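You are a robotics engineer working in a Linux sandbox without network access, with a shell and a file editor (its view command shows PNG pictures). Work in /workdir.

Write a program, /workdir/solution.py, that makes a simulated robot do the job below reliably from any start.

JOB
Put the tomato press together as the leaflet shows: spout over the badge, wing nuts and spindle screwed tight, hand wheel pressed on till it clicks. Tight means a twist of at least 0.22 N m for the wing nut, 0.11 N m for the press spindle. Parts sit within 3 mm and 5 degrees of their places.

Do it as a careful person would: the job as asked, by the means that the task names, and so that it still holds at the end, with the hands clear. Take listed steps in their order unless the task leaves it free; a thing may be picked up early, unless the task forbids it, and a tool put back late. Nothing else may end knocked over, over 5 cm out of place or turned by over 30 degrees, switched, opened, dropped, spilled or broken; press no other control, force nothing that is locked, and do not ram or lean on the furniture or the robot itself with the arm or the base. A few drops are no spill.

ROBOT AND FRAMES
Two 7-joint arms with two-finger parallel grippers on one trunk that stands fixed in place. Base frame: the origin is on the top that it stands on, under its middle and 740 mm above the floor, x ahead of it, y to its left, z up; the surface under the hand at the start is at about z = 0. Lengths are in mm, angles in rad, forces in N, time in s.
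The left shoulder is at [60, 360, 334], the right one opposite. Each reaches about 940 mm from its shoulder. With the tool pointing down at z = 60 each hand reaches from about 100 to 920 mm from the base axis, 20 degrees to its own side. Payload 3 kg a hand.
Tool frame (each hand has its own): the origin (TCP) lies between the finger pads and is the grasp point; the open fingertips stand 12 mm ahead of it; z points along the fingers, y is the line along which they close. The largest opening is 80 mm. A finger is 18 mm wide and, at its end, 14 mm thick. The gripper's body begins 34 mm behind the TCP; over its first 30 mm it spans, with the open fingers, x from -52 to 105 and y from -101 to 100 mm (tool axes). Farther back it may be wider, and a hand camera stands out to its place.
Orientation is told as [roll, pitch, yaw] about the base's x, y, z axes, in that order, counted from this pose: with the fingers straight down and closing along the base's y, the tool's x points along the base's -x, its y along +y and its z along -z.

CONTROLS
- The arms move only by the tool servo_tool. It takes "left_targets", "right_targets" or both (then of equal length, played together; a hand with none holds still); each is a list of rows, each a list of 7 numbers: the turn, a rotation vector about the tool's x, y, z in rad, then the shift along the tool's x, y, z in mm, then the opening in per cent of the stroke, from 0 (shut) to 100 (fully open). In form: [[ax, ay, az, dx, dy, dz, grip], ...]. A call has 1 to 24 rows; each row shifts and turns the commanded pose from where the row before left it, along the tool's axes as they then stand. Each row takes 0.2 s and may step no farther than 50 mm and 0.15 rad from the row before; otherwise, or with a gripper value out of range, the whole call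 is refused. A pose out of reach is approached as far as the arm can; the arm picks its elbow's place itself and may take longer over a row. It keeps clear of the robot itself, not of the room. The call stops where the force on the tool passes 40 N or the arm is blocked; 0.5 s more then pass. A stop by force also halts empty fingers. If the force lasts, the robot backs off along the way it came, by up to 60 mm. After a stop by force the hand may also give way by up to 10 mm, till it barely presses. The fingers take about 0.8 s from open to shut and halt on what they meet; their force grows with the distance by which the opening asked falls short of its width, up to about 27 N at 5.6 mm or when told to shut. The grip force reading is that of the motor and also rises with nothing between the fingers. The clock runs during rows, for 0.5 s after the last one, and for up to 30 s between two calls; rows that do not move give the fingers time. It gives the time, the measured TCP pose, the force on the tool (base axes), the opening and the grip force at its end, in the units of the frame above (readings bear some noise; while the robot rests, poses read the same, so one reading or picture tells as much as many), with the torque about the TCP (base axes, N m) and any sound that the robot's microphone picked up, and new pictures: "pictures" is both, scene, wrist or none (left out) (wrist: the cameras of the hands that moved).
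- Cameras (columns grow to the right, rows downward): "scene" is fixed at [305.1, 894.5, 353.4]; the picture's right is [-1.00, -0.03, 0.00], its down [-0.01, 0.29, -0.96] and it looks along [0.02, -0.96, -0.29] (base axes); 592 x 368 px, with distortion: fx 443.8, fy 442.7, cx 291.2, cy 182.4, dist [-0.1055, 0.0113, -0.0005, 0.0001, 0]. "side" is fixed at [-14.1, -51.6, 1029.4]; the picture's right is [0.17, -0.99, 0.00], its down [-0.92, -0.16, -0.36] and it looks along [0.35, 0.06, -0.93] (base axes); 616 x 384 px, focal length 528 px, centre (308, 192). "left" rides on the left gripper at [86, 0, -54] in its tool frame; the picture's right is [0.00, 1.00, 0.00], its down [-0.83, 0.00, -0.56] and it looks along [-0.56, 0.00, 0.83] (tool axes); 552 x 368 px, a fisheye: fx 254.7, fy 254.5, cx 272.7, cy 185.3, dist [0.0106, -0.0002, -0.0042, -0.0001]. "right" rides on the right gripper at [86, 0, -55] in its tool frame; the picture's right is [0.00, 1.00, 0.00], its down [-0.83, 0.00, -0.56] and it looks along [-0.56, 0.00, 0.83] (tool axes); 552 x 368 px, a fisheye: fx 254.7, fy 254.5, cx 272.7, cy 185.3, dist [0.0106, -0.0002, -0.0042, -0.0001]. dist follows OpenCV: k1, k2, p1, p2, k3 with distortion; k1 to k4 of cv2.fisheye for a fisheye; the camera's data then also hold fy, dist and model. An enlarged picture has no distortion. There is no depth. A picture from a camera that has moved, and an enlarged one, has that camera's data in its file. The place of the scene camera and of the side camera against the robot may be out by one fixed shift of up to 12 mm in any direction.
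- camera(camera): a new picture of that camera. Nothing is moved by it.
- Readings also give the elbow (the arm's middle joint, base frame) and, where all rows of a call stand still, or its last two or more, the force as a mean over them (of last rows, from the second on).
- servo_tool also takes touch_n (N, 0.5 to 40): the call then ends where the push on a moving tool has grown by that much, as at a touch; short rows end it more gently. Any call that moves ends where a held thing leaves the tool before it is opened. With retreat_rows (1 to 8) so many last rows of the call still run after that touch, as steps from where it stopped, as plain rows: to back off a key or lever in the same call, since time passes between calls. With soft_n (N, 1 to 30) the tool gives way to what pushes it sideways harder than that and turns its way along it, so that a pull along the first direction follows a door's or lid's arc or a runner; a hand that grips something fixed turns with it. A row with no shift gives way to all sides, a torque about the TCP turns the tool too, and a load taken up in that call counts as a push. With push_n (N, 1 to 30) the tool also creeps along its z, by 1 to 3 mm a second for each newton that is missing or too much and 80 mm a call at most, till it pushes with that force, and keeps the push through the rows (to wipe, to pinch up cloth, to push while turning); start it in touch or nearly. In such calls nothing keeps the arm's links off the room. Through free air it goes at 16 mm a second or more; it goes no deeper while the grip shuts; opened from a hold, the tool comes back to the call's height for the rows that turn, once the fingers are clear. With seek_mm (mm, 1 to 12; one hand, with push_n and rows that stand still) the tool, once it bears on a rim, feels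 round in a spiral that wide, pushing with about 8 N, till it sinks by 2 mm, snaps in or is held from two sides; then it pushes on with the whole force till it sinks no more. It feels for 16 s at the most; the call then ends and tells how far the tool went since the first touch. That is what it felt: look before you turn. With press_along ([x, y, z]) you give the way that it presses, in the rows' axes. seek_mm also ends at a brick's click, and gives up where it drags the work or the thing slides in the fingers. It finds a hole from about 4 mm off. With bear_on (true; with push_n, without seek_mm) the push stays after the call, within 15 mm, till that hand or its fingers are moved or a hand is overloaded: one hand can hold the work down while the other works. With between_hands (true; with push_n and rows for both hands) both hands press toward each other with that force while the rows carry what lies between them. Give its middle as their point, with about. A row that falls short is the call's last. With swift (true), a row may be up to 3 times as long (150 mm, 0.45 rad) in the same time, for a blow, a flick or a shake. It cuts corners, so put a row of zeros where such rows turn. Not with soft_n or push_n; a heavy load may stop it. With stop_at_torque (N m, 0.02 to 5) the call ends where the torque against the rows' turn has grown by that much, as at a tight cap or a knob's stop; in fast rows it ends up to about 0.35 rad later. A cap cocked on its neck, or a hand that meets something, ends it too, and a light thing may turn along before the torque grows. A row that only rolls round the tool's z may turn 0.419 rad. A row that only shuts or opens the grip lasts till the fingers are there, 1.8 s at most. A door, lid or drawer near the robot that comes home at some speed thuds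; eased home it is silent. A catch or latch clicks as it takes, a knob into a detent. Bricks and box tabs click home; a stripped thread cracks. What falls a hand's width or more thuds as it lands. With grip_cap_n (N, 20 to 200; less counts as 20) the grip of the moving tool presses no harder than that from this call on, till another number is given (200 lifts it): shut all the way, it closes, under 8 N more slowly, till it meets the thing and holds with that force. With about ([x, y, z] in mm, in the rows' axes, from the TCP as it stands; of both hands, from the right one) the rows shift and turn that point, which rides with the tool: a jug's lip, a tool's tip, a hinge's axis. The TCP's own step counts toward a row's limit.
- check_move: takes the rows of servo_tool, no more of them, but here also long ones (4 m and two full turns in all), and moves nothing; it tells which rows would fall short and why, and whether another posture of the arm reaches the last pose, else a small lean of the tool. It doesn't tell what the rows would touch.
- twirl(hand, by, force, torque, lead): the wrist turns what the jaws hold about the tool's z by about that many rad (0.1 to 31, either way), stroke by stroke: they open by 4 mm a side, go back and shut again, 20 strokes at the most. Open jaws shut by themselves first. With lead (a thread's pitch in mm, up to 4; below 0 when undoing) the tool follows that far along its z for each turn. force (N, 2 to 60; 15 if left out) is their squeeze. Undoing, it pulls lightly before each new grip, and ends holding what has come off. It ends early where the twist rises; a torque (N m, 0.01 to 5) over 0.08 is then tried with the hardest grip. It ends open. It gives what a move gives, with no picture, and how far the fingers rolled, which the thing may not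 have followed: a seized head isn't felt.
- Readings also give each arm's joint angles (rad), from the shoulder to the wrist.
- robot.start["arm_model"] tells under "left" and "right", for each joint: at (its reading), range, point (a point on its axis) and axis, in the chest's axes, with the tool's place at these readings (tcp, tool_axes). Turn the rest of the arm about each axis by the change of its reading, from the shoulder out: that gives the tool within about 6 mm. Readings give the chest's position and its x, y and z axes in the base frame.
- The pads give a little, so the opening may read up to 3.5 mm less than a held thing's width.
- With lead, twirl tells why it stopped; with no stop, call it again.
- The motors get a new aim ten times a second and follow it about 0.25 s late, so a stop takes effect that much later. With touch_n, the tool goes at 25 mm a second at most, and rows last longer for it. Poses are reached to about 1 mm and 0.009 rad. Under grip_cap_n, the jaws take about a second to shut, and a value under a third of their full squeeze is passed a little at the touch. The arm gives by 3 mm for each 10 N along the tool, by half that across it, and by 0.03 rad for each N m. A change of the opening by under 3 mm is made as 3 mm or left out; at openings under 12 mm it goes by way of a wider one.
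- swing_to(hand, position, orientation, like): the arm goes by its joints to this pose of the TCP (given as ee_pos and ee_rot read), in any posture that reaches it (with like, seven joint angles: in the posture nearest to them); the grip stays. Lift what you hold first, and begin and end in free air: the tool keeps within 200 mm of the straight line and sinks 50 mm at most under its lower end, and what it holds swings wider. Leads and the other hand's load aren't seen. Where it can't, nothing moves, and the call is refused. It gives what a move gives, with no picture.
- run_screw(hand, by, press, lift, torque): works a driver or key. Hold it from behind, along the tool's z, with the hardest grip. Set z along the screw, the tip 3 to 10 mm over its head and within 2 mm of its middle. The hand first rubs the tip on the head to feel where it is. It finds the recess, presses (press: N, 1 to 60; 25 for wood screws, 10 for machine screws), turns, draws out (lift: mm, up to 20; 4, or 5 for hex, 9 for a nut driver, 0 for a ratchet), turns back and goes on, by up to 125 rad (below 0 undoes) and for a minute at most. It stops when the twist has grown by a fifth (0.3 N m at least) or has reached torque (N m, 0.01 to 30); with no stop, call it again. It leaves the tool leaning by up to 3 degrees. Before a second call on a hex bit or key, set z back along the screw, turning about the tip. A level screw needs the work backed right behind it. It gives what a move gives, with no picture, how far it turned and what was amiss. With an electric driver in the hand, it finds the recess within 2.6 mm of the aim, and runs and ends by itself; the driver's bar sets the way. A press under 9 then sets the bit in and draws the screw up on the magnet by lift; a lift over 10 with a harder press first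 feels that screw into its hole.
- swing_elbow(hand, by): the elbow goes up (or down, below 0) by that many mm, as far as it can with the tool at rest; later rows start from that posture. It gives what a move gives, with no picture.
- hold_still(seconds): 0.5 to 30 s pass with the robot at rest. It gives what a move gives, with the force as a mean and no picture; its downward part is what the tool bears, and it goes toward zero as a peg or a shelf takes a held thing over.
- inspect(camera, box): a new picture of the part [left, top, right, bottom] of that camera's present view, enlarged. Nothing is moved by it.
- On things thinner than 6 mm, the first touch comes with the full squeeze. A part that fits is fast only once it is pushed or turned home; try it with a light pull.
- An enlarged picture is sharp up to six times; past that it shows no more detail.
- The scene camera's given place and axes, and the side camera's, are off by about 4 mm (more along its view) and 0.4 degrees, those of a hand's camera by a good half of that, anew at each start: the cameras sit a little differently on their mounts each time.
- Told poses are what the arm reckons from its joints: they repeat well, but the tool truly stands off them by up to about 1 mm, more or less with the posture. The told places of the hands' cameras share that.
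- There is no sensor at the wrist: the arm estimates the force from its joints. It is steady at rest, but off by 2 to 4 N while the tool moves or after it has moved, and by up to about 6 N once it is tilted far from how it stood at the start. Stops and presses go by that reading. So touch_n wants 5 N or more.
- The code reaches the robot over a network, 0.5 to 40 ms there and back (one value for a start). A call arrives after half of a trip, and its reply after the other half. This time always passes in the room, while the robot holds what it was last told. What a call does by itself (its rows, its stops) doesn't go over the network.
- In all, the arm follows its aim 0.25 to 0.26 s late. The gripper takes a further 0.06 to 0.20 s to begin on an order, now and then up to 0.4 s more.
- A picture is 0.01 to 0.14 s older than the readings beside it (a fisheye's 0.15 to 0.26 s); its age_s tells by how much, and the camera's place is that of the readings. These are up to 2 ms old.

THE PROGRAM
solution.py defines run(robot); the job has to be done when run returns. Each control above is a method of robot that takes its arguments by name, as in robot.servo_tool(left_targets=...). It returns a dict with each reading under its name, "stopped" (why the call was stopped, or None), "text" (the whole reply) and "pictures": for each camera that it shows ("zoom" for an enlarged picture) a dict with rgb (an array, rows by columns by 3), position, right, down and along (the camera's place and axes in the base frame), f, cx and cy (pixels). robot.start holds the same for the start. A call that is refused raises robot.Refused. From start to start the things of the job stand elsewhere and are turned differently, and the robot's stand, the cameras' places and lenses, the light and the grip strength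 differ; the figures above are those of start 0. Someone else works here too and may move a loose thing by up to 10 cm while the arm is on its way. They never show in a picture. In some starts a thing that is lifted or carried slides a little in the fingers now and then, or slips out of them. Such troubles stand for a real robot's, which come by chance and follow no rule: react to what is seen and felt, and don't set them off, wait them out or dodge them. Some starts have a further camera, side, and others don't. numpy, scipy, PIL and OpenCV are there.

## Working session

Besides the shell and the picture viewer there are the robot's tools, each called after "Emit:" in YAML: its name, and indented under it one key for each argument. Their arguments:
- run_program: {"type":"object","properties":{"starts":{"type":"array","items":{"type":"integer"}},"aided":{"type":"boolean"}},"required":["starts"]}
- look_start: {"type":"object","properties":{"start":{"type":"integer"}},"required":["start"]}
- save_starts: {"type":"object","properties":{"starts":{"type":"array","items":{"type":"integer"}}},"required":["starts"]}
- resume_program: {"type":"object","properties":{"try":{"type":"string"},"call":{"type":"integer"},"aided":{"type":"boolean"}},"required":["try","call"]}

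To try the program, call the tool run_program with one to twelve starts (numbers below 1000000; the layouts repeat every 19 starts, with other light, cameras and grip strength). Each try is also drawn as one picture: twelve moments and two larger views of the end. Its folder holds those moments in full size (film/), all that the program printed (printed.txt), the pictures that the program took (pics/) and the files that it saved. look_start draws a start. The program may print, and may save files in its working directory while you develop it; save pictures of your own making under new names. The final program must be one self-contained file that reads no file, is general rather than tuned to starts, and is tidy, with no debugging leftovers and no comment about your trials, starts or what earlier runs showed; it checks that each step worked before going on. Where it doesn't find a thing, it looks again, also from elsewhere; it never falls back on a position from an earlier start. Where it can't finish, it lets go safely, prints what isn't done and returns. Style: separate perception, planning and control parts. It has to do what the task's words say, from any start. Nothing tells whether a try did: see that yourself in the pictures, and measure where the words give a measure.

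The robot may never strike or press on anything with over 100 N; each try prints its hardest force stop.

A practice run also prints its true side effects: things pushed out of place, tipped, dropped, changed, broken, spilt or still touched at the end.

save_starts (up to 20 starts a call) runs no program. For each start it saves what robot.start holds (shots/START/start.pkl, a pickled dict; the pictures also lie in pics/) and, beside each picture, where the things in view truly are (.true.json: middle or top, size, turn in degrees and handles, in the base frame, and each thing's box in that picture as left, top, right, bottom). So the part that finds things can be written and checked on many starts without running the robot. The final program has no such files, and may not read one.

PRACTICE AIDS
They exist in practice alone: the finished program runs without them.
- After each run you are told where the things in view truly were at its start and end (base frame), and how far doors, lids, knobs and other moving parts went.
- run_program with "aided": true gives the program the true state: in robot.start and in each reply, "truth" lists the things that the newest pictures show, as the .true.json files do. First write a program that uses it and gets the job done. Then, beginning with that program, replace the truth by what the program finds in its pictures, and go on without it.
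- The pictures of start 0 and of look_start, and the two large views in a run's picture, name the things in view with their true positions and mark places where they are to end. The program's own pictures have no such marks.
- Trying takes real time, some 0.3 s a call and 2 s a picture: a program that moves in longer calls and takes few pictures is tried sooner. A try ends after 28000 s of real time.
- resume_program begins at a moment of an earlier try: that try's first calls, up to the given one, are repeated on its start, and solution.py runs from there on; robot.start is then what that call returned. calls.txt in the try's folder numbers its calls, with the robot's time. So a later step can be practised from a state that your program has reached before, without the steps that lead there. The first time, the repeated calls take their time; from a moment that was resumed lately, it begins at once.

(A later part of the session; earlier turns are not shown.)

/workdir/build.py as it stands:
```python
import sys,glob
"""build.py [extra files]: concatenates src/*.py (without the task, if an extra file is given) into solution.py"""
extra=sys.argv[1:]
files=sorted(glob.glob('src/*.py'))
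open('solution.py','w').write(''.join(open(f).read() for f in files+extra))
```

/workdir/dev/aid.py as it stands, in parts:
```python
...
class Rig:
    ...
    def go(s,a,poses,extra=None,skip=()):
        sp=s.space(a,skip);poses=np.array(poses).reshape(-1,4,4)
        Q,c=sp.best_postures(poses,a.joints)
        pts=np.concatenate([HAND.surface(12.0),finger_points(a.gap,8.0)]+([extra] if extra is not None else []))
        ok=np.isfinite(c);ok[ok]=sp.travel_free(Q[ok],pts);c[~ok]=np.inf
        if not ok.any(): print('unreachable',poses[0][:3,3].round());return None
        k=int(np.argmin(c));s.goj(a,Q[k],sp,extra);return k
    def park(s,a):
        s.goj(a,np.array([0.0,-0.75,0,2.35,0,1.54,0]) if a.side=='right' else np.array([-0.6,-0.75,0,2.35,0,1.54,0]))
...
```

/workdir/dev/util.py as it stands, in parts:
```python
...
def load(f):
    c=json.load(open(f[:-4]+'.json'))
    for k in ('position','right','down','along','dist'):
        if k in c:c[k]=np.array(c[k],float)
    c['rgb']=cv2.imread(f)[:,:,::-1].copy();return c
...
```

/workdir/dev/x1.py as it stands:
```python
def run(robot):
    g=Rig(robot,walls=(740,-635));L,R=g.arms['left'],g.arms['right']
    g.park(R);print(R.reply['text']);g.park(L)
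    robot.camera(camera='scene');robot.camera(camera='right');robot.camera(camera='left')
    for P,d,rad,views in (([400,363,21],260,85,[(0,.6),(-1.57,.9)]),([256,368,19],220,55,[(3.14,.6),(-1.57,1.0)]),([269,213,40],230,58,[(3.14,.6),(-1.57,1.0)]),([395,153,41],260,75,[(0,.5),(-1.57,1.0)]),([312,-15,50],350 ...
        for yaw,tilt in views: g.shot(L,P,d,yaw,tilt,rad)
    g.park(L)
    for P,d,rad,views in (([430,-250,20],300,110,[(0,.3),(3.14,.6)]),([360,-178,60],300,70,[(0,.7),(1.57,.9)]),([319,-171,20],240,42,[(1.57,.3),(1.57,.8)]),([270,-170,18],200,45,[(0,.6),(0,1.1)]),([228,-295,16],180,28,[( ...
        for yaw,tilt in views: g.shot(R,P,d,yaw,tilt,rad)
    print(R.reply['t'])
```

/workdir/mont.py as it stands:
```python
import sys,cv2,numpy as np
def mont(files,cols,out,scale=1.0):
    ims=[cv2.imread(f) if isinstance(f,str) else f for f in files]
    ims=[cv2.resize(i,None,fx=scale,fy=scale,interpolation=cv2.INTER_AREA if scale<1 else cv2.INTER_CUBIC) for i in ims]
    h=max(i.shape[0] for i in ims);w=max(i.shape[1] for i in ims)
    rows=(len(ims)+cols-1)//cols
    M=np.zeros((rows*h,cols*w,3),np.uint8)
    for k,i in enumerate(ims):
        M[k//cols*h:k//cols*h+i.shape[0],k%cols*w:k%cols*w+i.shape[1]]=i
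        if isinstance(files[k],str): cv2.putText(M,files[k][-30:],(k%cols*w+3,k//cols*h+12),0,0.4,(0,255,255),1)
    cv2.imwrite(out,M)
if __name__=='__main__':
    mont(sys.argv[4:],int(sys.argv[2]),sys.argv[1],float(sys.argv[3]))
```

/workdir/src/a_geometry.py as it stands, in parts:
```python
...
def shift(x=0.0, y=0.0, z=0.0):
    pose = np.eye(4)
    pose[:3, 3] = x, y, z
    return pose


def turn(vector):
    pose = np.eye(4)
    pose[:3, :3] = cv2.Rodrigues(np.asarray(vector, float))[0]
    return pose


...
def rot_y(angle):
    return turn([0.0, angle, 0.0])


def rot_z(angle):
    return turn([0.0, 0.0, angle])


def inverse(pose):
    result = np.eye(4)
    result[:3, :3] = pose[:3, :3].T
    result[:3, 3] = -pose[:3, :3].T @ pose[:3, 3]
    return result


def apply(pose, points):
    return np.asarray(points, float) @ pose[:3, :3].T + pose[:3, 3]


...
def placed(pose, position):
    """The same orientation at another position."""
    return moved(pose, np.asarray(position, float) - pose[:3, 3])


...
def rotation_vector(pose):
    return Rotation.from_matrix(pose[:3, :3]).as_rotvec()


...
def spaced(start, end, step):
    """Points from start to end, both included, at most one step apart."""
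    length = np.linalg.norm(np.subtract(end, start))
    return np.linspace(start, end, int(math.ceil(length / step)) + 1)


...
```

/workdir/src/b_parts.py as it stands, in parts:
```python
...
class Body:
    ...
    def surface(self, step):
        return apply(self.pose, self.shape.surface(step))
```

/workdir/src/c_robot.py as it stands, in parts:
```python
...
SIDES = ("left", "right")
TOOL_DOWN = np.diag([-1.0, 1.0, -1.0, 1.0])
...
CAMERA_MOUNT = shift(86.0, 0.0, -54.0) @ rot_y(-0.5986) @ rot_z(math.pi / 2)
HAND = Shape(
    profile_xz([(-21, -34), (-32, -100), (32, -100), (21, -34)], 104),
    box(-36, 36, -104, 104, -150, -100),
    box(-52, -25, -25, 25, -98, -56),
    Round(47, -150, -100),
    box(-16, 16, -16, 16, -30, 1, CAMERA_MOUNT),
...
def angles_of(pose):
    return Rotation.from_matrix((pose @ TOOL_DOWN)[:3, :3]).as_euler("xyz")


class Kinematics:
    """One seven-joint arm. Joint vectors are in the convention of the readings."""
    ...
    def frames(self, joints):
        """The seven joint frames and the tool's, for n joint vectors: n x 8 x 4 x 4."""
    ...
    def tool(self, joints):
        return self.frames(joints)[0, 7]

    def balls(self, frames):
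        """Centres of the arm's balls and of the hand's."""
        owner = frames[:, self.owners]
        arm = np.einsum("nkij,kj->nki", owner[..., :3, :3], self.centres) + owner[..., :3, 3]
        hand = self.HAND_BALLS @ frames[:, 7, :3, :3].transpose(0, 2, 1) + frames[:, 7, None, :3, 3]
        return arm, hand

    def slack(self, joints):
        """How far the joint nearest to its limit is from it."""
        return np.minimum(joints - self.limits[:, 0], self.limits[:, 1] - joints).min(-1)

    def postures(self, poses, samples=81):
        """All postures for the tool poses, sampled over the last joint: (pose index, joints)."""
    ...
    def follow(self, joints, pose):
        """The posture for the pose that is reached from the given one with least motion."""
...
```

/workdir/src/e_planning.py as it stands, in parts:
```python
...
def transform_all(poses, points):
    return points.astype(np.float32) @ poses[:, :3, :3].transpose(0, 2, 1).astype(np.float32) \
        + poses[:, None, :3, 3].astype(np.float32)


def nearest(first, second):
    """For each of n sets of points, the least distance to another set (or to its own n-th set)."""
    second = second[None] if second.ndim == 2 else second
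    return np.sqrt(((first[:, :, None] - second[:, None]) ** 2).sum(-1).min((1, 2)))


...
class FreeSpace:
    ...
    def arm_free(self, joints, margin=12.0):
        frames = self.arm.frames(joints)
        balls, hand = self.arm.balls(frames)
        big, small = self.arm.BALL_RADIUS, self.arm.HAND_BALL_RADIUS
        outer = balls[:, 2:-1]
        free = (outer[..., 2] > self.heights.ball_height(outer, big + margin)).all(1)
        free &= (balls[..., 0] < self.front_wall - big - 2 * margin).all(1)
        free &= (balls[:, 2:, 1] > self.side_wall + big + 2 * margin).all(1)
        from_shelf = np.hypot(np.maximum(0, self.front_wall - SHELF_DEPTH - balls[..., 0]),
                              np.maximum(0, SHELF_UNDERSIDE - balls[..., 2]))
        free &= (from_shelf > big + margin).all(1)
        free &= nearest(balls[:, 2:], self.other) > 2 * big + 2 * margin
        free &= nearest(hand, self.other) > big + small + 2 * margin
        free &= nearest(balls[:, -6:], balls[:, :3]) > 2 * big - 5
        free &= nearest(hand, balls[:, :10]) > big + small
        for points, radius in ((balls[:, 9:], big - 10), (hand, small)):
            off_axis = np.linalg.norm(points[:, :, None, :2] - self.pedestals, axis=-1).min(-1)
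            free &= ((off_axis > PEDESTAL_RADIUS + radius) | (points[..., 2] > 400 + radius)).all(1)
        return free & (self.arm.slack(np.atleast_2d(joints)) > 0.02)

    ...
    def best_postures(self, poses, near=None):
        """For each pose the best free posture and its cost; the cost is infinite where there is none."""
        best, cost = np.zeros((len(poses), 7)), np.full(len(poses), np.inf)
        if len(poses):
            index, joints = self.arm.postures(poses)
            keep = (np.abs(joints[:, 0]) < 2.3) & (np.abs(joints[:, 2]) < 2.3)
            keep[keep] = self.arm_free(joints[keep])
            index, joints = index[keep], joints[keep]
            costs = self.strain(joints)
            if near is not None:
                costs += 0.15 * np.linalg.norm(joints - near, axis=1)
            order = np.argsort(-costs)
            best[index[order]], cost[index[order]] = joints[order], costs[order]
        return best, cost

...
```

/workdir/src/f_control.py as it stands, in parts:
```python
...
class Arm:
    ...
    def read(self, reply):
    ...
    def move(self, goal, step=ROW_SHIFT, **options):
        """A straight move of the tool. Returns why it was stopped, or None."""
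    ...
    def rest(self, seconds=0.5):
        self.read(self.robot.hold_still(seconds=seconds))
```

Emit:
run_program:
  starts: [0]
  aided: true

```text
start 0: the program crashed; ended at 32 s after 23 calls; force stops 0; side effects: none; picture: runs/007_start0/film.png
truly, at the start (base frame, mm): press base middle [312.0, -15.0, 78.0], turned -170.0 degrees; juice basin middle [400.0, 363.0, 21.0], turned -90.0 degrees; draining disc middle [256.0, 368.0, 19.0], turned -90.0 degrees; pierced drum middle [395.0, 153.0, 41.0], turned -177.0 degrees; pressing plate middle [269.0, 213.0, 40.0], turned -90.0 degrees; thrust button middle [262.0, -241.0, 15.0], turned -120.0 degrees; press crossbar middle [430.0, -250.0, 20.0], turned -90.0 degrees; column sleeve middle [360.0, -150.0, 63.0], turned -90.0 degrees; washer middle [270.0, -145.0, 18.0], turned -90.0 degrees; column sleeve middle [360.0, -205.0, 63.0], turned -90.0 degrees; washer middle [270.0, -195.0, 18.0], turned -90.0 degrees; wing nut middle [210.0, -335.0, 8.0], turned -170.0 degrees; wing nut middle [228.0, -295.0, 16.0], turned -136.0 degrees; press spindle middle [319.0, -171.0, 20.0], turned -158.0 degrees; hand wheel middle [365.0, -374.0, 22.0], turned 76.0 degrees; press leaflet middle [625.0, 93.0, 133.0], turned -91.0 degrees
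truly, at the end (base frame, mm): press base middle [312.0, -15.0, 78.0], turned -170.0 degrees; juice basin middle [400.0, 363.0, 21.0], turned -90.0 degrees; draining disc middle [256.0, 368.0, 19.0], turned -90.0 degrees; pierced drum middle [395.0, 153.0, 41.0], turned -177.0 degrees; pressing plate middle [269.0, 213.0, 40.0], turned -90.0 degrees; thrust button middle [262.0, -241.0, 15.0], turned -120.0 degrees; press crossbar middle [430.0, -250.0, 20.0], turned -90.0 degrees; column sleeve middle [360.0, -150.0, 63.0], turned -90.0 degrees; washer middle [270.0, -145.0, 18.0], turned -90.0 degrees; column sleeve middle [360.0, -205.0, 63.0], turned -90.0 degrees; washer middle [270.0, -195.0, 18.0], turned -90.0 degrees; wing nut middle [210.0, -335.0, 8.0], turned -170.0 degrees; wing nut middle [228.0, -295.0, 16.0], turned -136.0 degrees; press spindle middle [319.0, -171.0, 20.0], turned -158.0 degrees; hand wheel middle [365.0, -374.0, 22.0], turned 76.0 degrees; white drying board middle [344.0, 288.0, 4.0], turned -90.0 degrees
t: 1.7
left_ee_pos: [542.2, 7.4, 349.4]
left_ee_rot: [0.0, 0.0, 0.0]
left_ft_force: [0.0, 0.4, 0.0]
left_torque: [-0.05, 0.0, 0.02]
left_finger_gap: 80.0
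left_finger_force: 0.1
left_joint angles: [0.567, 0.138, 0.068, 1.85, -0.01, 1.155, 0.639]
left_elbow: [161.8, 288.0, 636.1]
right_ee_pos: [379.3, -360.1, 486.3]
right_ee_rot: [0.0, -0.004, 0.0]
right_ft_force: [0.1, 0.5, 1.7]
right_torque: [-0.13, 0.09, 0.02]
right_finger_gap: 80.0
right_finger_force: 0.0
right_joint angles: [0.0, -0.75, 0.0, 2.349, 0.0, 1.539, 0.0]
right_elbow: [-94.9, -359.9, 620.9]
chest position: [-0.0, -0.0, 334.0]
chest axes: [[1.0, -0.0001, 0.0], [0.0001, 1.0, 0.0], [0.0, 0.0, 1.0]]
unreachable [339. 363. 182.]
unreachable [256. 453. 122.]
swing 1 3.45 dt 6.8 err [ 0.06  0.04 -0.08  0.01 -0.07 -0.04  0.04]
Traceback (most recent call last):
  File "solution.py", line 735, in run
    for yaw,tilt in views: g.shot(L,P,d,yaw,tilt,rad)
                           ~~~~~~^^^^^^^^^^^^^^^^^^^^
  File "solution.py", line 726, in shot
    if s.go(a,[cam@inverse(CAMERA_MOUNT)]) is None: return
       ~~~~^^^^^^^^^^^^^^^^^^^^^^^^^^^^^^^
  File "solution.py", line 721, in go
    k=int(np.argmin(c));s.goj(a,Q[k],sp,extra);return k
                        ~~~~~^^^^^^^^^^^^^^^^^
  File "solution.py", line 713, in goj
    t=a.reply['t'];d=np.abs(w-a.joints).max();a.swing(w)
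                                              ~~~~~~~^^^
  File "solution.py", line 676, in swing
    raise Trouble(f"the {self.side} arm cannot swing there: {refusal}") from None
<run_path>.Trouble: the left arm cannot swing there: it found no way there; nothing moved
```

```bash
cd /workdir; R=$(ls -d runs/* | tail -1); ls $R/pics/*zoom.png | wc -l; cat $R/calls.txt | awk '{printf "%s:%s ", $2,$4}' | cut -c1-900
```

```text
3
1.7:swing_to 3.3:swing_to 4.7:swing_to 6.1:swing_to 6.1:camera 6.1:camera 6.1:camera 10.0:swing_to 11.0:hold_still 11.0:inspect 13.1:swing_to 15.2:swing_to 17.2:swing_to 18.2:hold_still 18.2:inspect 20.5:swing_to 22.8:swing_to 25.0:swing_to 26.0:hold_still 26.0:inspect 29.0:swing_to 32.1:swing_to 
```

```bash
cd /workdir; cat > dev/x3.py <<'E'
import re
def run(robot):
    g=Rig(robot,walls=(740,-635));L,R=g.arms['left'],g.arms['right']
    g.park(R)
    rng=np.random.default_rng(0);out=[]
    for k in range(14):
        yaw=rng.uniform(-2.6,2.6);
        T=shift(rng.uniform(330,420),rng.uniform(150,450),rng.uniform(170,330))@turn([*rng.normal(0,0.25,2),0])@rot_z(yaw)@TOOL_DOWN
        try:
            if g.go(L,[T]) is None: continue
        except Trouble as e: print(e);continue
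        for j in range(10):
            goal=np.array([60,360,rng.uniform(20,350)]) if j<8 else np.array([0,0,rng.uniform(50,350)])
            goal[:2]+=rng.normal(0,25,2)
            d=goal-L.pose[:3,3]
            r=robot.check_move(left_targets=[[0,0,0,*(L.pose[:3,:3].T@d),100]])
            out.append((L.joints,L.pose,goal,r['text']))
    pickle.dump(out,open('probe.pkl','wb'))
    # null-space behaviour of the servo
    for T in (shift(350,250,220)@TOOL_DOWN,shift(300,50,260)@rot_z(1.5)@TOOL_DOWN,shift(280,380,150)@rot_y(0.3)@rot_z(-2)@TOOL_DOWN):
        if g.go(L,[T]) is None: continue
        for m in (shift(z=-60),shift(z=60),rot_z(1.0),rot_z(-1.0),shift(z=1),shift(z=-1)):
            goal=L.pose@m;q=L.model.follow(L.joints,goal);t=L.reply['t']
            L.move(goal);print(L.joints.round(2),(L.joints-q).round(2),(L.pose-goal)[:3,3].round(1),rotation_vector(L.pose@inverse(goal)).round(3),round(L.reply['t']-t,1))
            L.rest();print('      ',(L.pose-goal)[:3,3].round(1),rotation_vector(L.pose@inverse(goal)).round(3),L.force,L.torque)
E
python3 build.py dev/aid.py dev/x3.py
```

```text
(no output)
```

Emit:
run_program:
  starts: [0]
  aided: true

```text
start 0: the program ran to its end; ended at 106 s after 202 calls; force stops 0; side effects: none; picture: runs/008_start0/film.png
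truly, at the start (base frame, mm): press base middle [312.0, -15.0, 78.0], turned -170.0 degrees; juice basin middle [400.0, 363.0, 21.0], turned -90.0 degrees; draining disc middle [256.0, 368.0, 19.0], turned -90.0 degrees; pierced drum middle [395.0, 153.0, 41.0], turned -177.0 degrees; pressing plate middle [269.0, 213.0, 40.0], turned -90.0 degrees; thrust button middle [262.0, -241.0, 15.0], turned -120.0 degrees; press crossbar middle [430.0, -250.0, 20.0], turned -90.0 degrees; column sleeve middle [360.0, -150.0, 63.0], turned -90.0 degrees; washer middle [270.0, -145.0, 18.0], turned -90.0 degrees; column sleeve middle [360.0, -205.0, 63.0], turned -90.0 degrees; washer middle [270.0, -195.0, 18.0], turned -90.0 degrees; wing nut middle [210.0, -335.0, 8.0], turned -170.0 degrees; wing nut middle [228.0, -295.0, 16.0], turned -136.0 degrees; press spindle middle [319.0, -171.0, 20.0], turned -158.0 degrees; hand wheel middle [365.0, -374.0, 22.0], turned 76.0 degrees; press leaflet middle [625.0, 93.0, 133.0], turned -91.0 degrees
truly, at the end (base frame, mm): press base middle [312.0, -15.0, 78.0], turned -170.0 degrees; juice basin middle [400.0, 363.0, 21.0], turned -90.0 degrees; draining disc middle [256.0, 368.0, 19.0], turned -90.0 degrees; pierced drum middle [395.0, 153.0, 41.0], turned -177.0 degrees; pressing plate middle [269.0, 213.0, 40.0], turned -90.0 degrees; thrust button middle [262.0, -241.0, 15.0], turned -120.0 degrees; press crossbar middle [430.0, -250.0, 20.0], turned -90.0 degrees; column sleeve middle [360.0, -150.0, 63.0], turned -90.0 degrees; washer middle [270.0, -145.0, 18.0], turned -90.0 degrees; column sleeve middle [360.0, -205.0, 63.0], turned -90.0 degrees; washer middle [270.0, -195.0, 18.0], turned -90.0 degrees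; wing nut middle [210.0, -335.0, 8.0], turned -170.0 degrees; wing nut middle [228.0, -295.0, 16.0], turned -136.0 degrees; press spindle middle [319.0, -171.0, 20.0], turned -158.0 degrees; hand wheel middle [365.0, -374.0, 22.0], turned 76.0 degrees; white drying board middle [344.0, 288.0, 4.0], turned -90.0 degrees
    [-0.1  0.1 -0.2] [ 0.     0.001 -0.   ] [ 0.8 -0.8 -1.2] [ 0.19  0.11 -0.04]
[-0.18 -0.85  0.96  2.53  0.7   1.28  1.83] [ 0.01  0.   -0.01  0.01  0.   -0.01 -0.  ] [-0.4  0.3 -0.8] [-0.007 -0.003 -0.002] 0.9
       [ 0.1  0.1 -0.8] [-0.005 -0.002 -0.004] [-1.1  1.4 -1.2] [-0.15 -0.16  0.04]
[-0.22 -0.8   1.1   2.61  0.79  1.12  1.81] [-0.   -0.01  0.   -0.    0.    0.01 -0.  ] [0.  1.  0.7] [ 0.002 -0.    -0.   ] 0.9
       [-0.1  1.   0.8] [-0.    -0.002 -0.   ] [ 0.4  1.3 -0.6] [-0.1   0.12  0.14]
[-0.06 -0.63  0.96  2.63  0.61  1.    0.94] [ 0.01  0.02 -0.01 -0.   -0.01 -0.    0.01] [ 0.2 -1.  -0.6] [-0.001  0.006 -0.   ] 2.1
       [ 0.3 -0.9 -0.5] [-0.     0.006  0.004] [0.5 1.3 0. ] [-0.1   0.23  0.1 ]
[-0.23 -0.8   1.1   2.61  0.79  1.13  1.81] [-0.01 -0.02  0.01 -0.    0.01  0.01 -0.01] [-0.1  0.4 -0.5] [ 0.003 -0.002  0.003] 2.2
       [-0.2  0.3 -0.5] [ 0.003 -0.001  0.   ] [ 0.   1.4 -0.2] [-0.06  0.1   0.  ]
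[-0.22 -0.8   1.1   2.61  0.79  1.13  1.81] [ 0. -0. -0. -0. -0.  0. -0.] [ 0.  -0.   1.1] [0. 0. 0.] 0.7
       [ 0.  -0.   1.1] [0. 0. 0.] [ 0.   1.4 -0.2] [-0.06  0.11  0.01]
[-0.22 -0.8   1.1   2.61  0.79  1.13  1.81] [-0.  0.  0.  0.  0. -0. -0.] [-0.  -0.1 -1. ] [0. 0. 0.] 0.7
       [-0.  -0.1 -1. ] [0. 0. 0.] [-0.1  1.4 -0.2] [-0.06  0.11  0.  ]
[ 0.8  -0.98 -0.98  2.91 -0.71  1.37 -1.46] [-0.01  0.01  0.01  0.    0.01 -0.01 -0.  ] [-0.2 -0.2  0.1] [ 0.001 -0.003  0.002] 0.9
       [ 0.  -0.1 -0.1] [-0.     0.     0.002] [-1.3  0.7 -1.6] [-0.05 -0.05  0.04]
[ 0.8  -0.88 -1.13  3.   -0.85  1.19 -1.44] [ 0.   -0.01  0.   -0.   -0.    0.    0.  ] [-0.2 -0.5  0.7] [0. 0. 0.] 0.9
       [-0.2 -0.4  0.8] [-0.001 -0.002  0.   ] [ 0.6  1.9 -0.2] [-0.14  0.1   0.19]
[ 0.89 -1.06 -1.26  2.99 -0.99  1.34 -2.34] [ 0.    0.   -0.   -0.   -0.01 -0.   -0.  ] [ 0.   0.6 -0.9] [ 0.002 -0.003 -0.002] 2.2
       [ 0.   0.6 -0.9] [ 0.002 -0.003 -0.002] [-1.   2.8 -0.2] [-0.18  0.04  0.19]
[ 0.8  -0.88 -1.14  3.   -0.86  1.2  -1.44] [-0.    0.02  0.01 -0.    0.02 -0.01 -0.  ] [ 0.5 -0.7  0. ] [0.003 0.003 0.004] 2.1
       [ 0.5 -0.7  0. ] [-0.     0.004 -0.   ] [-1.7  2.5  0.6] [-0.12  0.03  0.04]
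[ 0.81 -0.88 -1.15  3.   -0.86  1.19 -1.44] [-0. -0. -0. -0.  0. -0.  0.] [-0.   0.1 -0.1] [0. 0. 0.] 0.7
       [ 0.1 -0.  -0. ] [0. 0. 0.] [-1.5  2.3  0.4] [-0.09  0.04  0.05]
[ 0.8  -0.88 -1.14  3.   -0.86  1.2  -1.44] [-0. -0.  0.  0. -0.  0. -0.] [-0.1  0.1  0.1] [0. 0. 0.] 0.7
       [-0.1  0.2  0.1] [0. 0. 0.] [-1.2  2.8  0.3] [-0.16  0.09  0.01]
```

```bash
cd /workdir; cat > /tmp/t.py <<'E'
import pickle,sys,re,glob
exec(''.join(open(f).read() for f in sorted(glob.glob('src/*.py'))))
st=pickle.load(open('shots/0/start.pkl','rb'));K=Kinematics('left',st)
out=pickle.load(open(sorted(glob.glob('runs/*/probe.pkl'))[-1],'rb'))
rows=[]
for q,T,goal,txt in out:
    m=re.search(r"row 1: (.*?); short by ([\d.]+) mm and ([\d.]+)",txt)
    if not m: continue
    d=goal-T[:3,3];n=np.linalg.norm(d);end=goal-d/n*float(m[2])
    for p in spaced(T[:3,3],end,15):
        q=K.follow(q,placed(T,p))
        if q is None:break
    if q is None or K.slack(q)<0: continue
    F=K.frames(q);b,h=K.balls(F)
    H=apply(F[0,7],HAND.surface(7.))
    ped=np.hypot(H[:,0]-60,H[:,1]-360)[H[:,2]<340]
    pa=np.hypot(b[0,9:,0]-60,b[0,9:,1]-360)[b[0,9:,2]<400]
    print(m[1][-22:],m[3],end.round(),'hand-ped %.0f arm-ped %.0f arm-arm %.0f hand-arm %.0f q4 %.2f'%(ped.min(initial=999),pa.min(initial=999),nearest(b[:,-6:],b[:,:3])[0],nearest(H[None],b[:,:10])[0],q[3]))
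E
python3 /tmp/t.py | head -50
```

```text
 meet the robot's body 0.0 [  0.  -2. 255.] hand-ped 269 arm-ped 999 arm-arm 247 hand-arm 207 q4 2.78
 meet the robot's body 0.0 [162. 413. 296.] hand-ped 105 arm-ped 999 arm-arm 202 hand-arm 59 q4 2.99
 meet the robot's body 0.0 [ 73.  34. 284.] hand-ped 288 arm-ped 999 arm-arm 301 hand-arm 226 q4 2.51
 meet the robot's body 0.0 [ 94.  28. 216.] hand-ped 254 arm-ped 397 arm-arm 281 hand-arm 238 q4 2.58
 meet the robot's body 0.0 [ -6.  49. 324.] hand-ped 999 arm-ped 999 arm-arm 281 hand-arm 160 q4 2.67
 meet the robot's body 0.0 [ 54.   6. 202.] hand-ped 242 arm-ped 331 arm-arm 224 hand-arm 204 q4 2.88
 meet the robot's body 0.0 [  4.  28. 258.] hand-ped 216 arm-ped 999 arm-arm 224 hand-arm 188 q4 2.88
 meet the robot's body 0.0 [ 40.  89. 320.] hand-ped 342 arm-ped 999 arm-arm 282 hand-arm 162 q4 2.68
 meet the robot's body 0.0 [ 41.  72. 301.] hand-ped 271 arm-ped 999 arm-arm 281 hand-arm 175 q4 2.68
 meet the robot's body 0.0 [ 87.  37. 305.] hand-ped 311 arm-ped 999 arm-arm 276 hand-arm 206 q4 2.63
 meet the robot's body 0.0 [ 98.  56. 271.] hand-ped 215 arm-ped 999 arm-arm 248 hand-arm 185 q4 2.74
 meet the robot's body 0.0 [189. 397. 277.] hand-ped 87 arm-ped 999 arm-arm 190 hand-arm 63 q4 3.03
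 meet the robot's body 0.0 [171. 376. 294.] hand-ped 88 arm-ped 999 arm-arm 195 hand-arm 55 q4 3.03
 meet the robot's body 0.0 [175. 324. 285.] hand-ped 107 arm-ped 999 arm-arm 204 hand-arm 72 q4 3.03
 meet the robot's body 0.0 [ -2.  40. 231.] hand-ped 185 arm-ped 287 arm-arm 203 hand-arm 158 q4 2.98
 meet the robot's body 0.0 [ 40. -17. 202.] hand-ped 244 arm-ped 338 arm-arm 257 hand-arm 214 q4 2.81
 meet the robot's body 0.0 [ 56.  13. 136.] hand-ped 253 arm-ped 252 arm-arm 218 hand-arm 249 q4 2.82
 meet the robot's body 0.0 [ 57.  47. 123.] hand-ped 221 arm-ped 225 arm-arm 188 hand-arm 222 q4 2.93
```

```bash
cd /workdir; head -5 runs/008_start0/printed.txt | cut -c1-200; cat > dev/fake.py <<'E'
import pickle,json,glob
class Fake:
    class Refused(Exception): pass
    def __init__(s,n):
        s.start=pickle.load(open(f'shots/{n}/start.pkl','rb'))
        s.start['truth']=max((json.load(open(f))['things'] for f in glob.glob(f'shots/{n}/pics/*.true.json')),key=len)
        s.K={k:Kinematics(k,s.start) for k in SIDES};s.q={k:np.array(s.start[k+'_joint angles']) for k in SIDES};s.gap={k:80. for k in SIDES};s.n=0;s.log=[]
    def rep(s):
        s.n+=1;r={'stopped':None,'text':'','t':s.n}
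        for k in SIDES:
            T=s.K[k].tool(s.q[k]);r.update({k+'_ee_pos':T[:3,3],k+'_ee_rot':angles_of(T),k+'_joint angles':s.q[k],k+'_finger_gap':s.gap[k],k+'_ft_force':[0,0,0],k+'_torque':[0,0,0]})
        return r
    def swing_to(s,hand,position,orientation,like):
        s.log.append((s.n+1,hand,s.q[hand],np.array(like)));s.q[hand]=np.array(like);return s.rep()
    def hold_still(s,**k): return s.rep()
    camera=inspect=hold_still
E
cat > /tmp/t.py <<'E'
import glob,time
exec(''.join(open(f).read() for f in sorted(glob.glob('src/*.py'))+['dev/aid.py','dev/fake.py','dev/x1.py']))
f=Fake(0);t=time.time();run(f);print(time.time()-t)
for n,side,a,b in f.log:
    if n>24:break
    K=f.K[side];F=K.frames(np.linspace(a,b,10));bb,h=K.balls(F)
    H=transform_all(F[:,7],HAND.surface(7.))
    P=F[:,7,:3,3]
    print(n,side,b.round(2),P[-1].round(),'sink %.0f'%(min(P[0,2],P[-1,2])-P[:,2].min()),'hand-ped %.0f arm-arm %.0f hand-arm %.0f'%(np.hypot(H[...,0]-60,H[...,1]-360)[H[...,2]<340].min(initial=999),nearest(bb[:,-6:],bb[:,:3]).min(),nearest(H,bb[:,:10]).min()))
E
python3 /tmp/t.py
```

```text
[-0.07 -0.78  0.44  2.85  0.36  1.05  0.07] [ 0.01 -0.   -0.01  0.   -0.01 -0.    0.  ] [-0.7  0.   0.4] [-0.002 -0.002 -0.002] 0.9
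       [-0.4 -0.1  0.1] [ 0.     0.    -0.002] [-0.8  0.5 -0.6] [-0.14 -0.16 -0.13]
[-0.06 -0.65  0.5   2.94  0.4   0.83  0.07] [ 0.01  0.   -0.01 -0.   -0.01 -0.    0.  ] [0.  0.  0.5] [ 0.     0.    -0.001] 0.9
       [0.1 0.6 0.3] [-0.    -0.002  0.   ] [0.1 1.8 0.2] [-0.24 -0.02  0.1 ]
[ 0.11 -0.61  0.3   2.94  0.24  0.8  -0.81] [-0.01  0.    0.01 -0.    0.01  0.   -0.01] [-0.1 -0.6 -0.6] [-0.001  0.004 -0.   ] 2.1

unreachable [339. 363. 182.]
unreachable [256. 453. 122.]
unreachable [ 312. -149.  273.]Traceback (most recent call last):
  File "/tmp/t.py", line 3, in <module>
    f=Fake(0);t=time.time();run(f);print(time.time()-t)
                            ~~~^^^
  File "<string>", line 754, in run
  File "<string>", line 726, in shot
  File "<string>", line 721, in go
  File "<string>", line 711, in goj
Trouble: no path
```

```bash
cd /workdir; sed -i 's/^f=Fake(0);t=time.time();run(f);print(time.time()-t)/f=Fake(0)\ntry: run(f)\nexcept Trouble as e: print(e,f.q)/' /tmp/t.py; cat >> /tmp/t.py <<'E'
K=f.K['left']
i,Q=K.postures([shift(339,363,182)@TOOL_DOWN]);F=K.frames(Q);bb,h=K.balls(F)
print(np.c_[Q.round(2),nearest(bb[:,-6:],bb[:,:3]).round(),nearest(h,bb[:,:10]).round(),F[:,3,2,3].round()][np.abs(Q[:,0])<2.3][::3])
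E
python3 /tmp/t.py
```

```text
unreachable [339. 363. 182.]
unreachable [256. 453. 122.]
unreachable [ 312. -149.  273.]
no path {'left': array([-0.6 , -0.75,  0.  ,  2.35,  0.  ,  1.54,  0.  ]), 'right': array([-0.26307655,  0.03235379,  0.42035729,  2.60786553, -2.74995707,
       -0.5047975 ,  1.38460184])}
1 right [ 0.   -0.75  0.    2.35  0.    1.54  0.  ] [ 380. -360.  486.] sink 0 hand-ped 778 arm-arm 330 hand-arm 282
2 left [ 0.18 -0.06  0.14  2.14 -0.07  1.58  0.55] [455. 246. 317.] sink 0 hand-ped 434 arm-arm 380 hand-arm 287
3 left [-0.21 -0.41  0.07  2.25 -0.03  1.56  0.27] [430. 420. 412.] sink 0 hand-ped 434 arm-arm 363 hand-arm 280
4 left [-0.6  -0.75  0.    2.35  0.    1.54  0.  ] [324. 540. 486.] sink 0 hand-ped 999 arm-arm 345 hand-arm 279
8 left [-0.06 -0.18 -0.34  2.77  0.35  0.68 -2.26] [400. 469. 157.] sink 0 hand-ped 256 arm-arm 273 hand-arm 247
11 left [-0.54 -0.2   0.2   2.76 -0.65  0.28 -1.72] [479. 495. 210.] sink 0 hand-ped 256 arm-arm 230 hand-arm 247
12 left [-1.01 -0.23  0.74  2.75 -1.65 -0.13 -1.18] [470. 381. 196.] sink 0 hand-ped 272 arm-arm 192 hand-arm 237
13 left [-1.48 -0.26  1.28  2.73 -2.65 -0.54 -0.65] [294. 368. 147.] sink 0 hand-ped 182 arm-arm 174 hand-arm 129
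16 left [-1.05 -0.41  1.16  2.82 -1.5  -0.09 -1.49] [439. 285. 161.] sink 7 hand-ped 182 arm-arm 148 hand-arm 129
17 left [-0.62 -0.56  1.04  2.9  -0.35  0.36 -2.33] [436. 293. 202.] sink 0 hand-ped 271 arm-arm 144 hand-arm 220
18 left [-0.19 -0.72  0.93  2.99  0.81  0.82 -3.17] [313. 213. 176.] sink 0 hand-ped 221 arm-arm 165 hand-arm 205
21 left [ 0.34 -0.67  0.16  2.93  1.46  0.38 -1.46] [415. 192. 312.] sink 0 hand-ped 194 arm-arm 182 hand-arm 173
22 left [ 0.86 -0.63 -0.61  2.86  2.11 -0.05  0.24] [418. 293. 246.] sink 0 hand-ped 185 arm-arm 184 hand-arm 162
23 left [ 1.38 -0.59 -1.37  2.79  2.77 -0.49  1.94] [269. 306. 148.] sink 0 hand-ped 105 arm-arm 148 hand-arm 62
[[  1.08  -1.64  -1.35   2.95  -1.37   1.68   0.89 106.   162.   331.  ]
 [  0.83  -0.99  -1.1    3.    -1.02   1.06   0.68 118.   172.   539.  ]
 [ -1.03  -1.36   1.28   2.96   1.25   1.42  -0.86 177.   165.   422.  ]
 [ -2.15   1.33   1.87   2.97  -1.23   1.39   0.82 108.   165.   433.  ]
 [  2.2    1.15  -1.94   2.98   1.14   1.22  -0.79 174.   168.   489.  ]]
```

```bash
cd /workdir; python3 - <<'E'
s=open('src/e_planning.py').read()
s=s.replace("nearest(hand, balls[:, :10]) > big + small\n","nearest(hand, balls[:, :10]) > big + small + 14\n")
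s=s.replace("keep = (np.abs(joints[:, 0]) < 2.3) & (np.abs(joints[:, 2]) < 2.3)","keep = (np.abs(joints[:, [0, 2, 4]]) < 2.2).all(1)")
open('src/e_planning.py','w').write(s)
s=open('dev/aid.py').read()
s=s.replace("""        if s.go(a,[cam@inverse(CAMERA_MOUNT)]) is None: return
""","""        for k in (1,1.2,1.4,1.7):
            try:
                if s.go(a,[cam@shift(z=dist*(1-k))@rot_z(r)@inverse(CAMERA_MOUNT) for r in (0,.5,-.5,1,-1)]) is not None: break
            except Trouble as e: print(e)
        else: return
        dist*=k
""").replace("print('unreachable',poses[0][:3,3].round());","")
open('dev/aid.py','w').write(s)
E
python3 build.py dev/aid.py dev/x1.py
```

```text
(no output)
```

Emit:
run_program:
  starts: [0]
  aided: true

```text
start 0: the program ran to its end; ended at 125 s after 102 calls; force stops 0; side effects: none; picture: runs/009_start0/film.png
truly, at the start (base frame, mm): press base middle [312.0, -15.0, 78.0], turned -170.0 degrees; juice basin middle [400.0, 363.0, 21.0], turned -90.0 degrees; draining disc middle [256.0, 368.0, 19.0], turned -90.0 degrees; pierced drum middle [395.0, 153.0, 41.0], turned -177.0 degrees; pressing plate middle [269.0, 213.0, 40.0], turned -90.0 degrees; thrust button middle [262.0, -241.0, 15.0], turned -120.0 degrees; press crossbar middle [430.0, -250.0, 20.0], turned -90.0 degrees; column sleeve middle [360.0, -150.0, 63.0], turned -90.0 degrees; washer middle [270.0, -145.0, 18.0], turned -90.0 degrees; column sleeve middle [360.0, -205.0, 63.0], turned -90.0 degrees; washer middle [270.0, -195.0, 18.0], turned -90.0 degrees; wing nut middle [210.0, -335.0, 8.0], turned -170.0 degrees; wing nut middle [228.0, -295.0, 16.0], turned -136.0 degrees; press spindle middle [319.0,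 -171.0, 20.0], turned -158.0 degrees; hand wheel middle [365.0, -374.0, 22.0], turned 76.0 degrees; press leaflet middle [625.0, 93.0, 133.0], turned -91.0 degrees
truly, at the end (base frame, mm): press base middle [312.0, -15.0, 78.0], turned -170.0 degrees; juice basin middle [400.0, 363.0, 21.0], turned -90.0 degrees; draining disc middle [256.0, 368.0, 19.0], turned -90.0 degrees; pierced drum middle [395.0, 153.0, 41.0], turned -177.0 degrees; pressing plate middle [269.0, 213.0, 40.0], turned -90.0 degrees; thrust button middle [262.0, -241.0, 15.0], turned -120.0 degrees; press crossbar middle [430.0, -250.0, 20.0], turned -90.0 degrees; column sleeve middle [360.0, -150.0, 63.0], turned -90.0 degrees; washer middle [270.0, -145.0, 18.0], turned -90.0 degrees; column sleeve middle [360.0, -205.0, 63.0], turned -90.0 degrees; washer middle [270.0, -195.0, 18.0], turned -90.0 degrees; wing nut middle [210.0, -335.0, 8.0], turned -170.0 degrees; wing nut middle [228.0, -295.0, 16.0], turned -136.0 degrees; press spindle middle [319.0, -171.0, 20.0], turned -158.0 degrees; hand wheel middle [365.0, -374.0, 22.0], turned 76.0 degrees; white peg board middle [340.0, -250.0, 21.0], turned -90.0 degrees
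t: 1.7
left_ee_pos: [542.2, 7.4, 349.4]
left_ee_rot: [0.0, 0.0, 0.0]
left_ft_force: [0.0, 0.4, 0.0]
left_torque: [-0.05, 0.0, 0.02]
left_finger_gap: 80.0
left_finger_force: 0.1
left_joint angles: [0.567, 0.138, 0.068, 1.85, -0.01, 1.155, 0.639]
left_elbow: [161.8, 288.0, 636.1]
right_ee_pos: [379.3, -360.1, 486.3]
right_ee_rot: [0.0, -0.004, 0.0]
right_ft_force: [0.1, 0.5, 1.7]
right_torque: [-0.13, 0.09, 0.02]
right_finger_gap: 80.0
right_finger_force: 0.0
right_joint angles: [0.0, -0.75, 0.0, 2.349, 0.0, 1.539, 0.0]
right_elbow: [-94.9, -359.9, 620.9]
chest position: [-0.0, -0.0, 334.0]
chest axes: [[1.0, -0.0001, 0.0], [0.0001, 1.0, 0.0], [0.0, 0.0, 1.0]]
swing 1 1.18 dt 3.1 err [-0.08  0.    0.08 -0.   -0.   -0.   -0.  ]
swing 1 1.75 dt 3.1 err [-0.07  0.    0.07 -0.    0.01  0.01 -0.01]
swing 1 2.37 dt 4.0 err [-0.17  0.    0.17 -0.   -0.01  0.    0.  ]
swing 2 0.29 dt 1.2 err [ 0.19  0.   -0.19 -0.   -0.01 -0.    0.01]
swing 3 0.62 dt 1.7 err [ 0.03 -0.01 -0.02  0.01 -0.07 -0.01  0.07]
no path
swing 2 1.52 dt 2.7 err [ 0.06  0.   -0.06 -0.   -0.02 -0.    0.01]
swing 1 1.08 dt 3.1 err [ 0.07  0.04 -0.08  0.01 -0.04 -0.04  0.03]
125.1
```

```bash
cd /workdir; R=$(ls -d runs/* | tail -1); ls $R/pics/*zoom.png | wc -l; python3 mont.py v/a.png 7 0.5 $R/pics/*zoom.png
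```

```text
25
```

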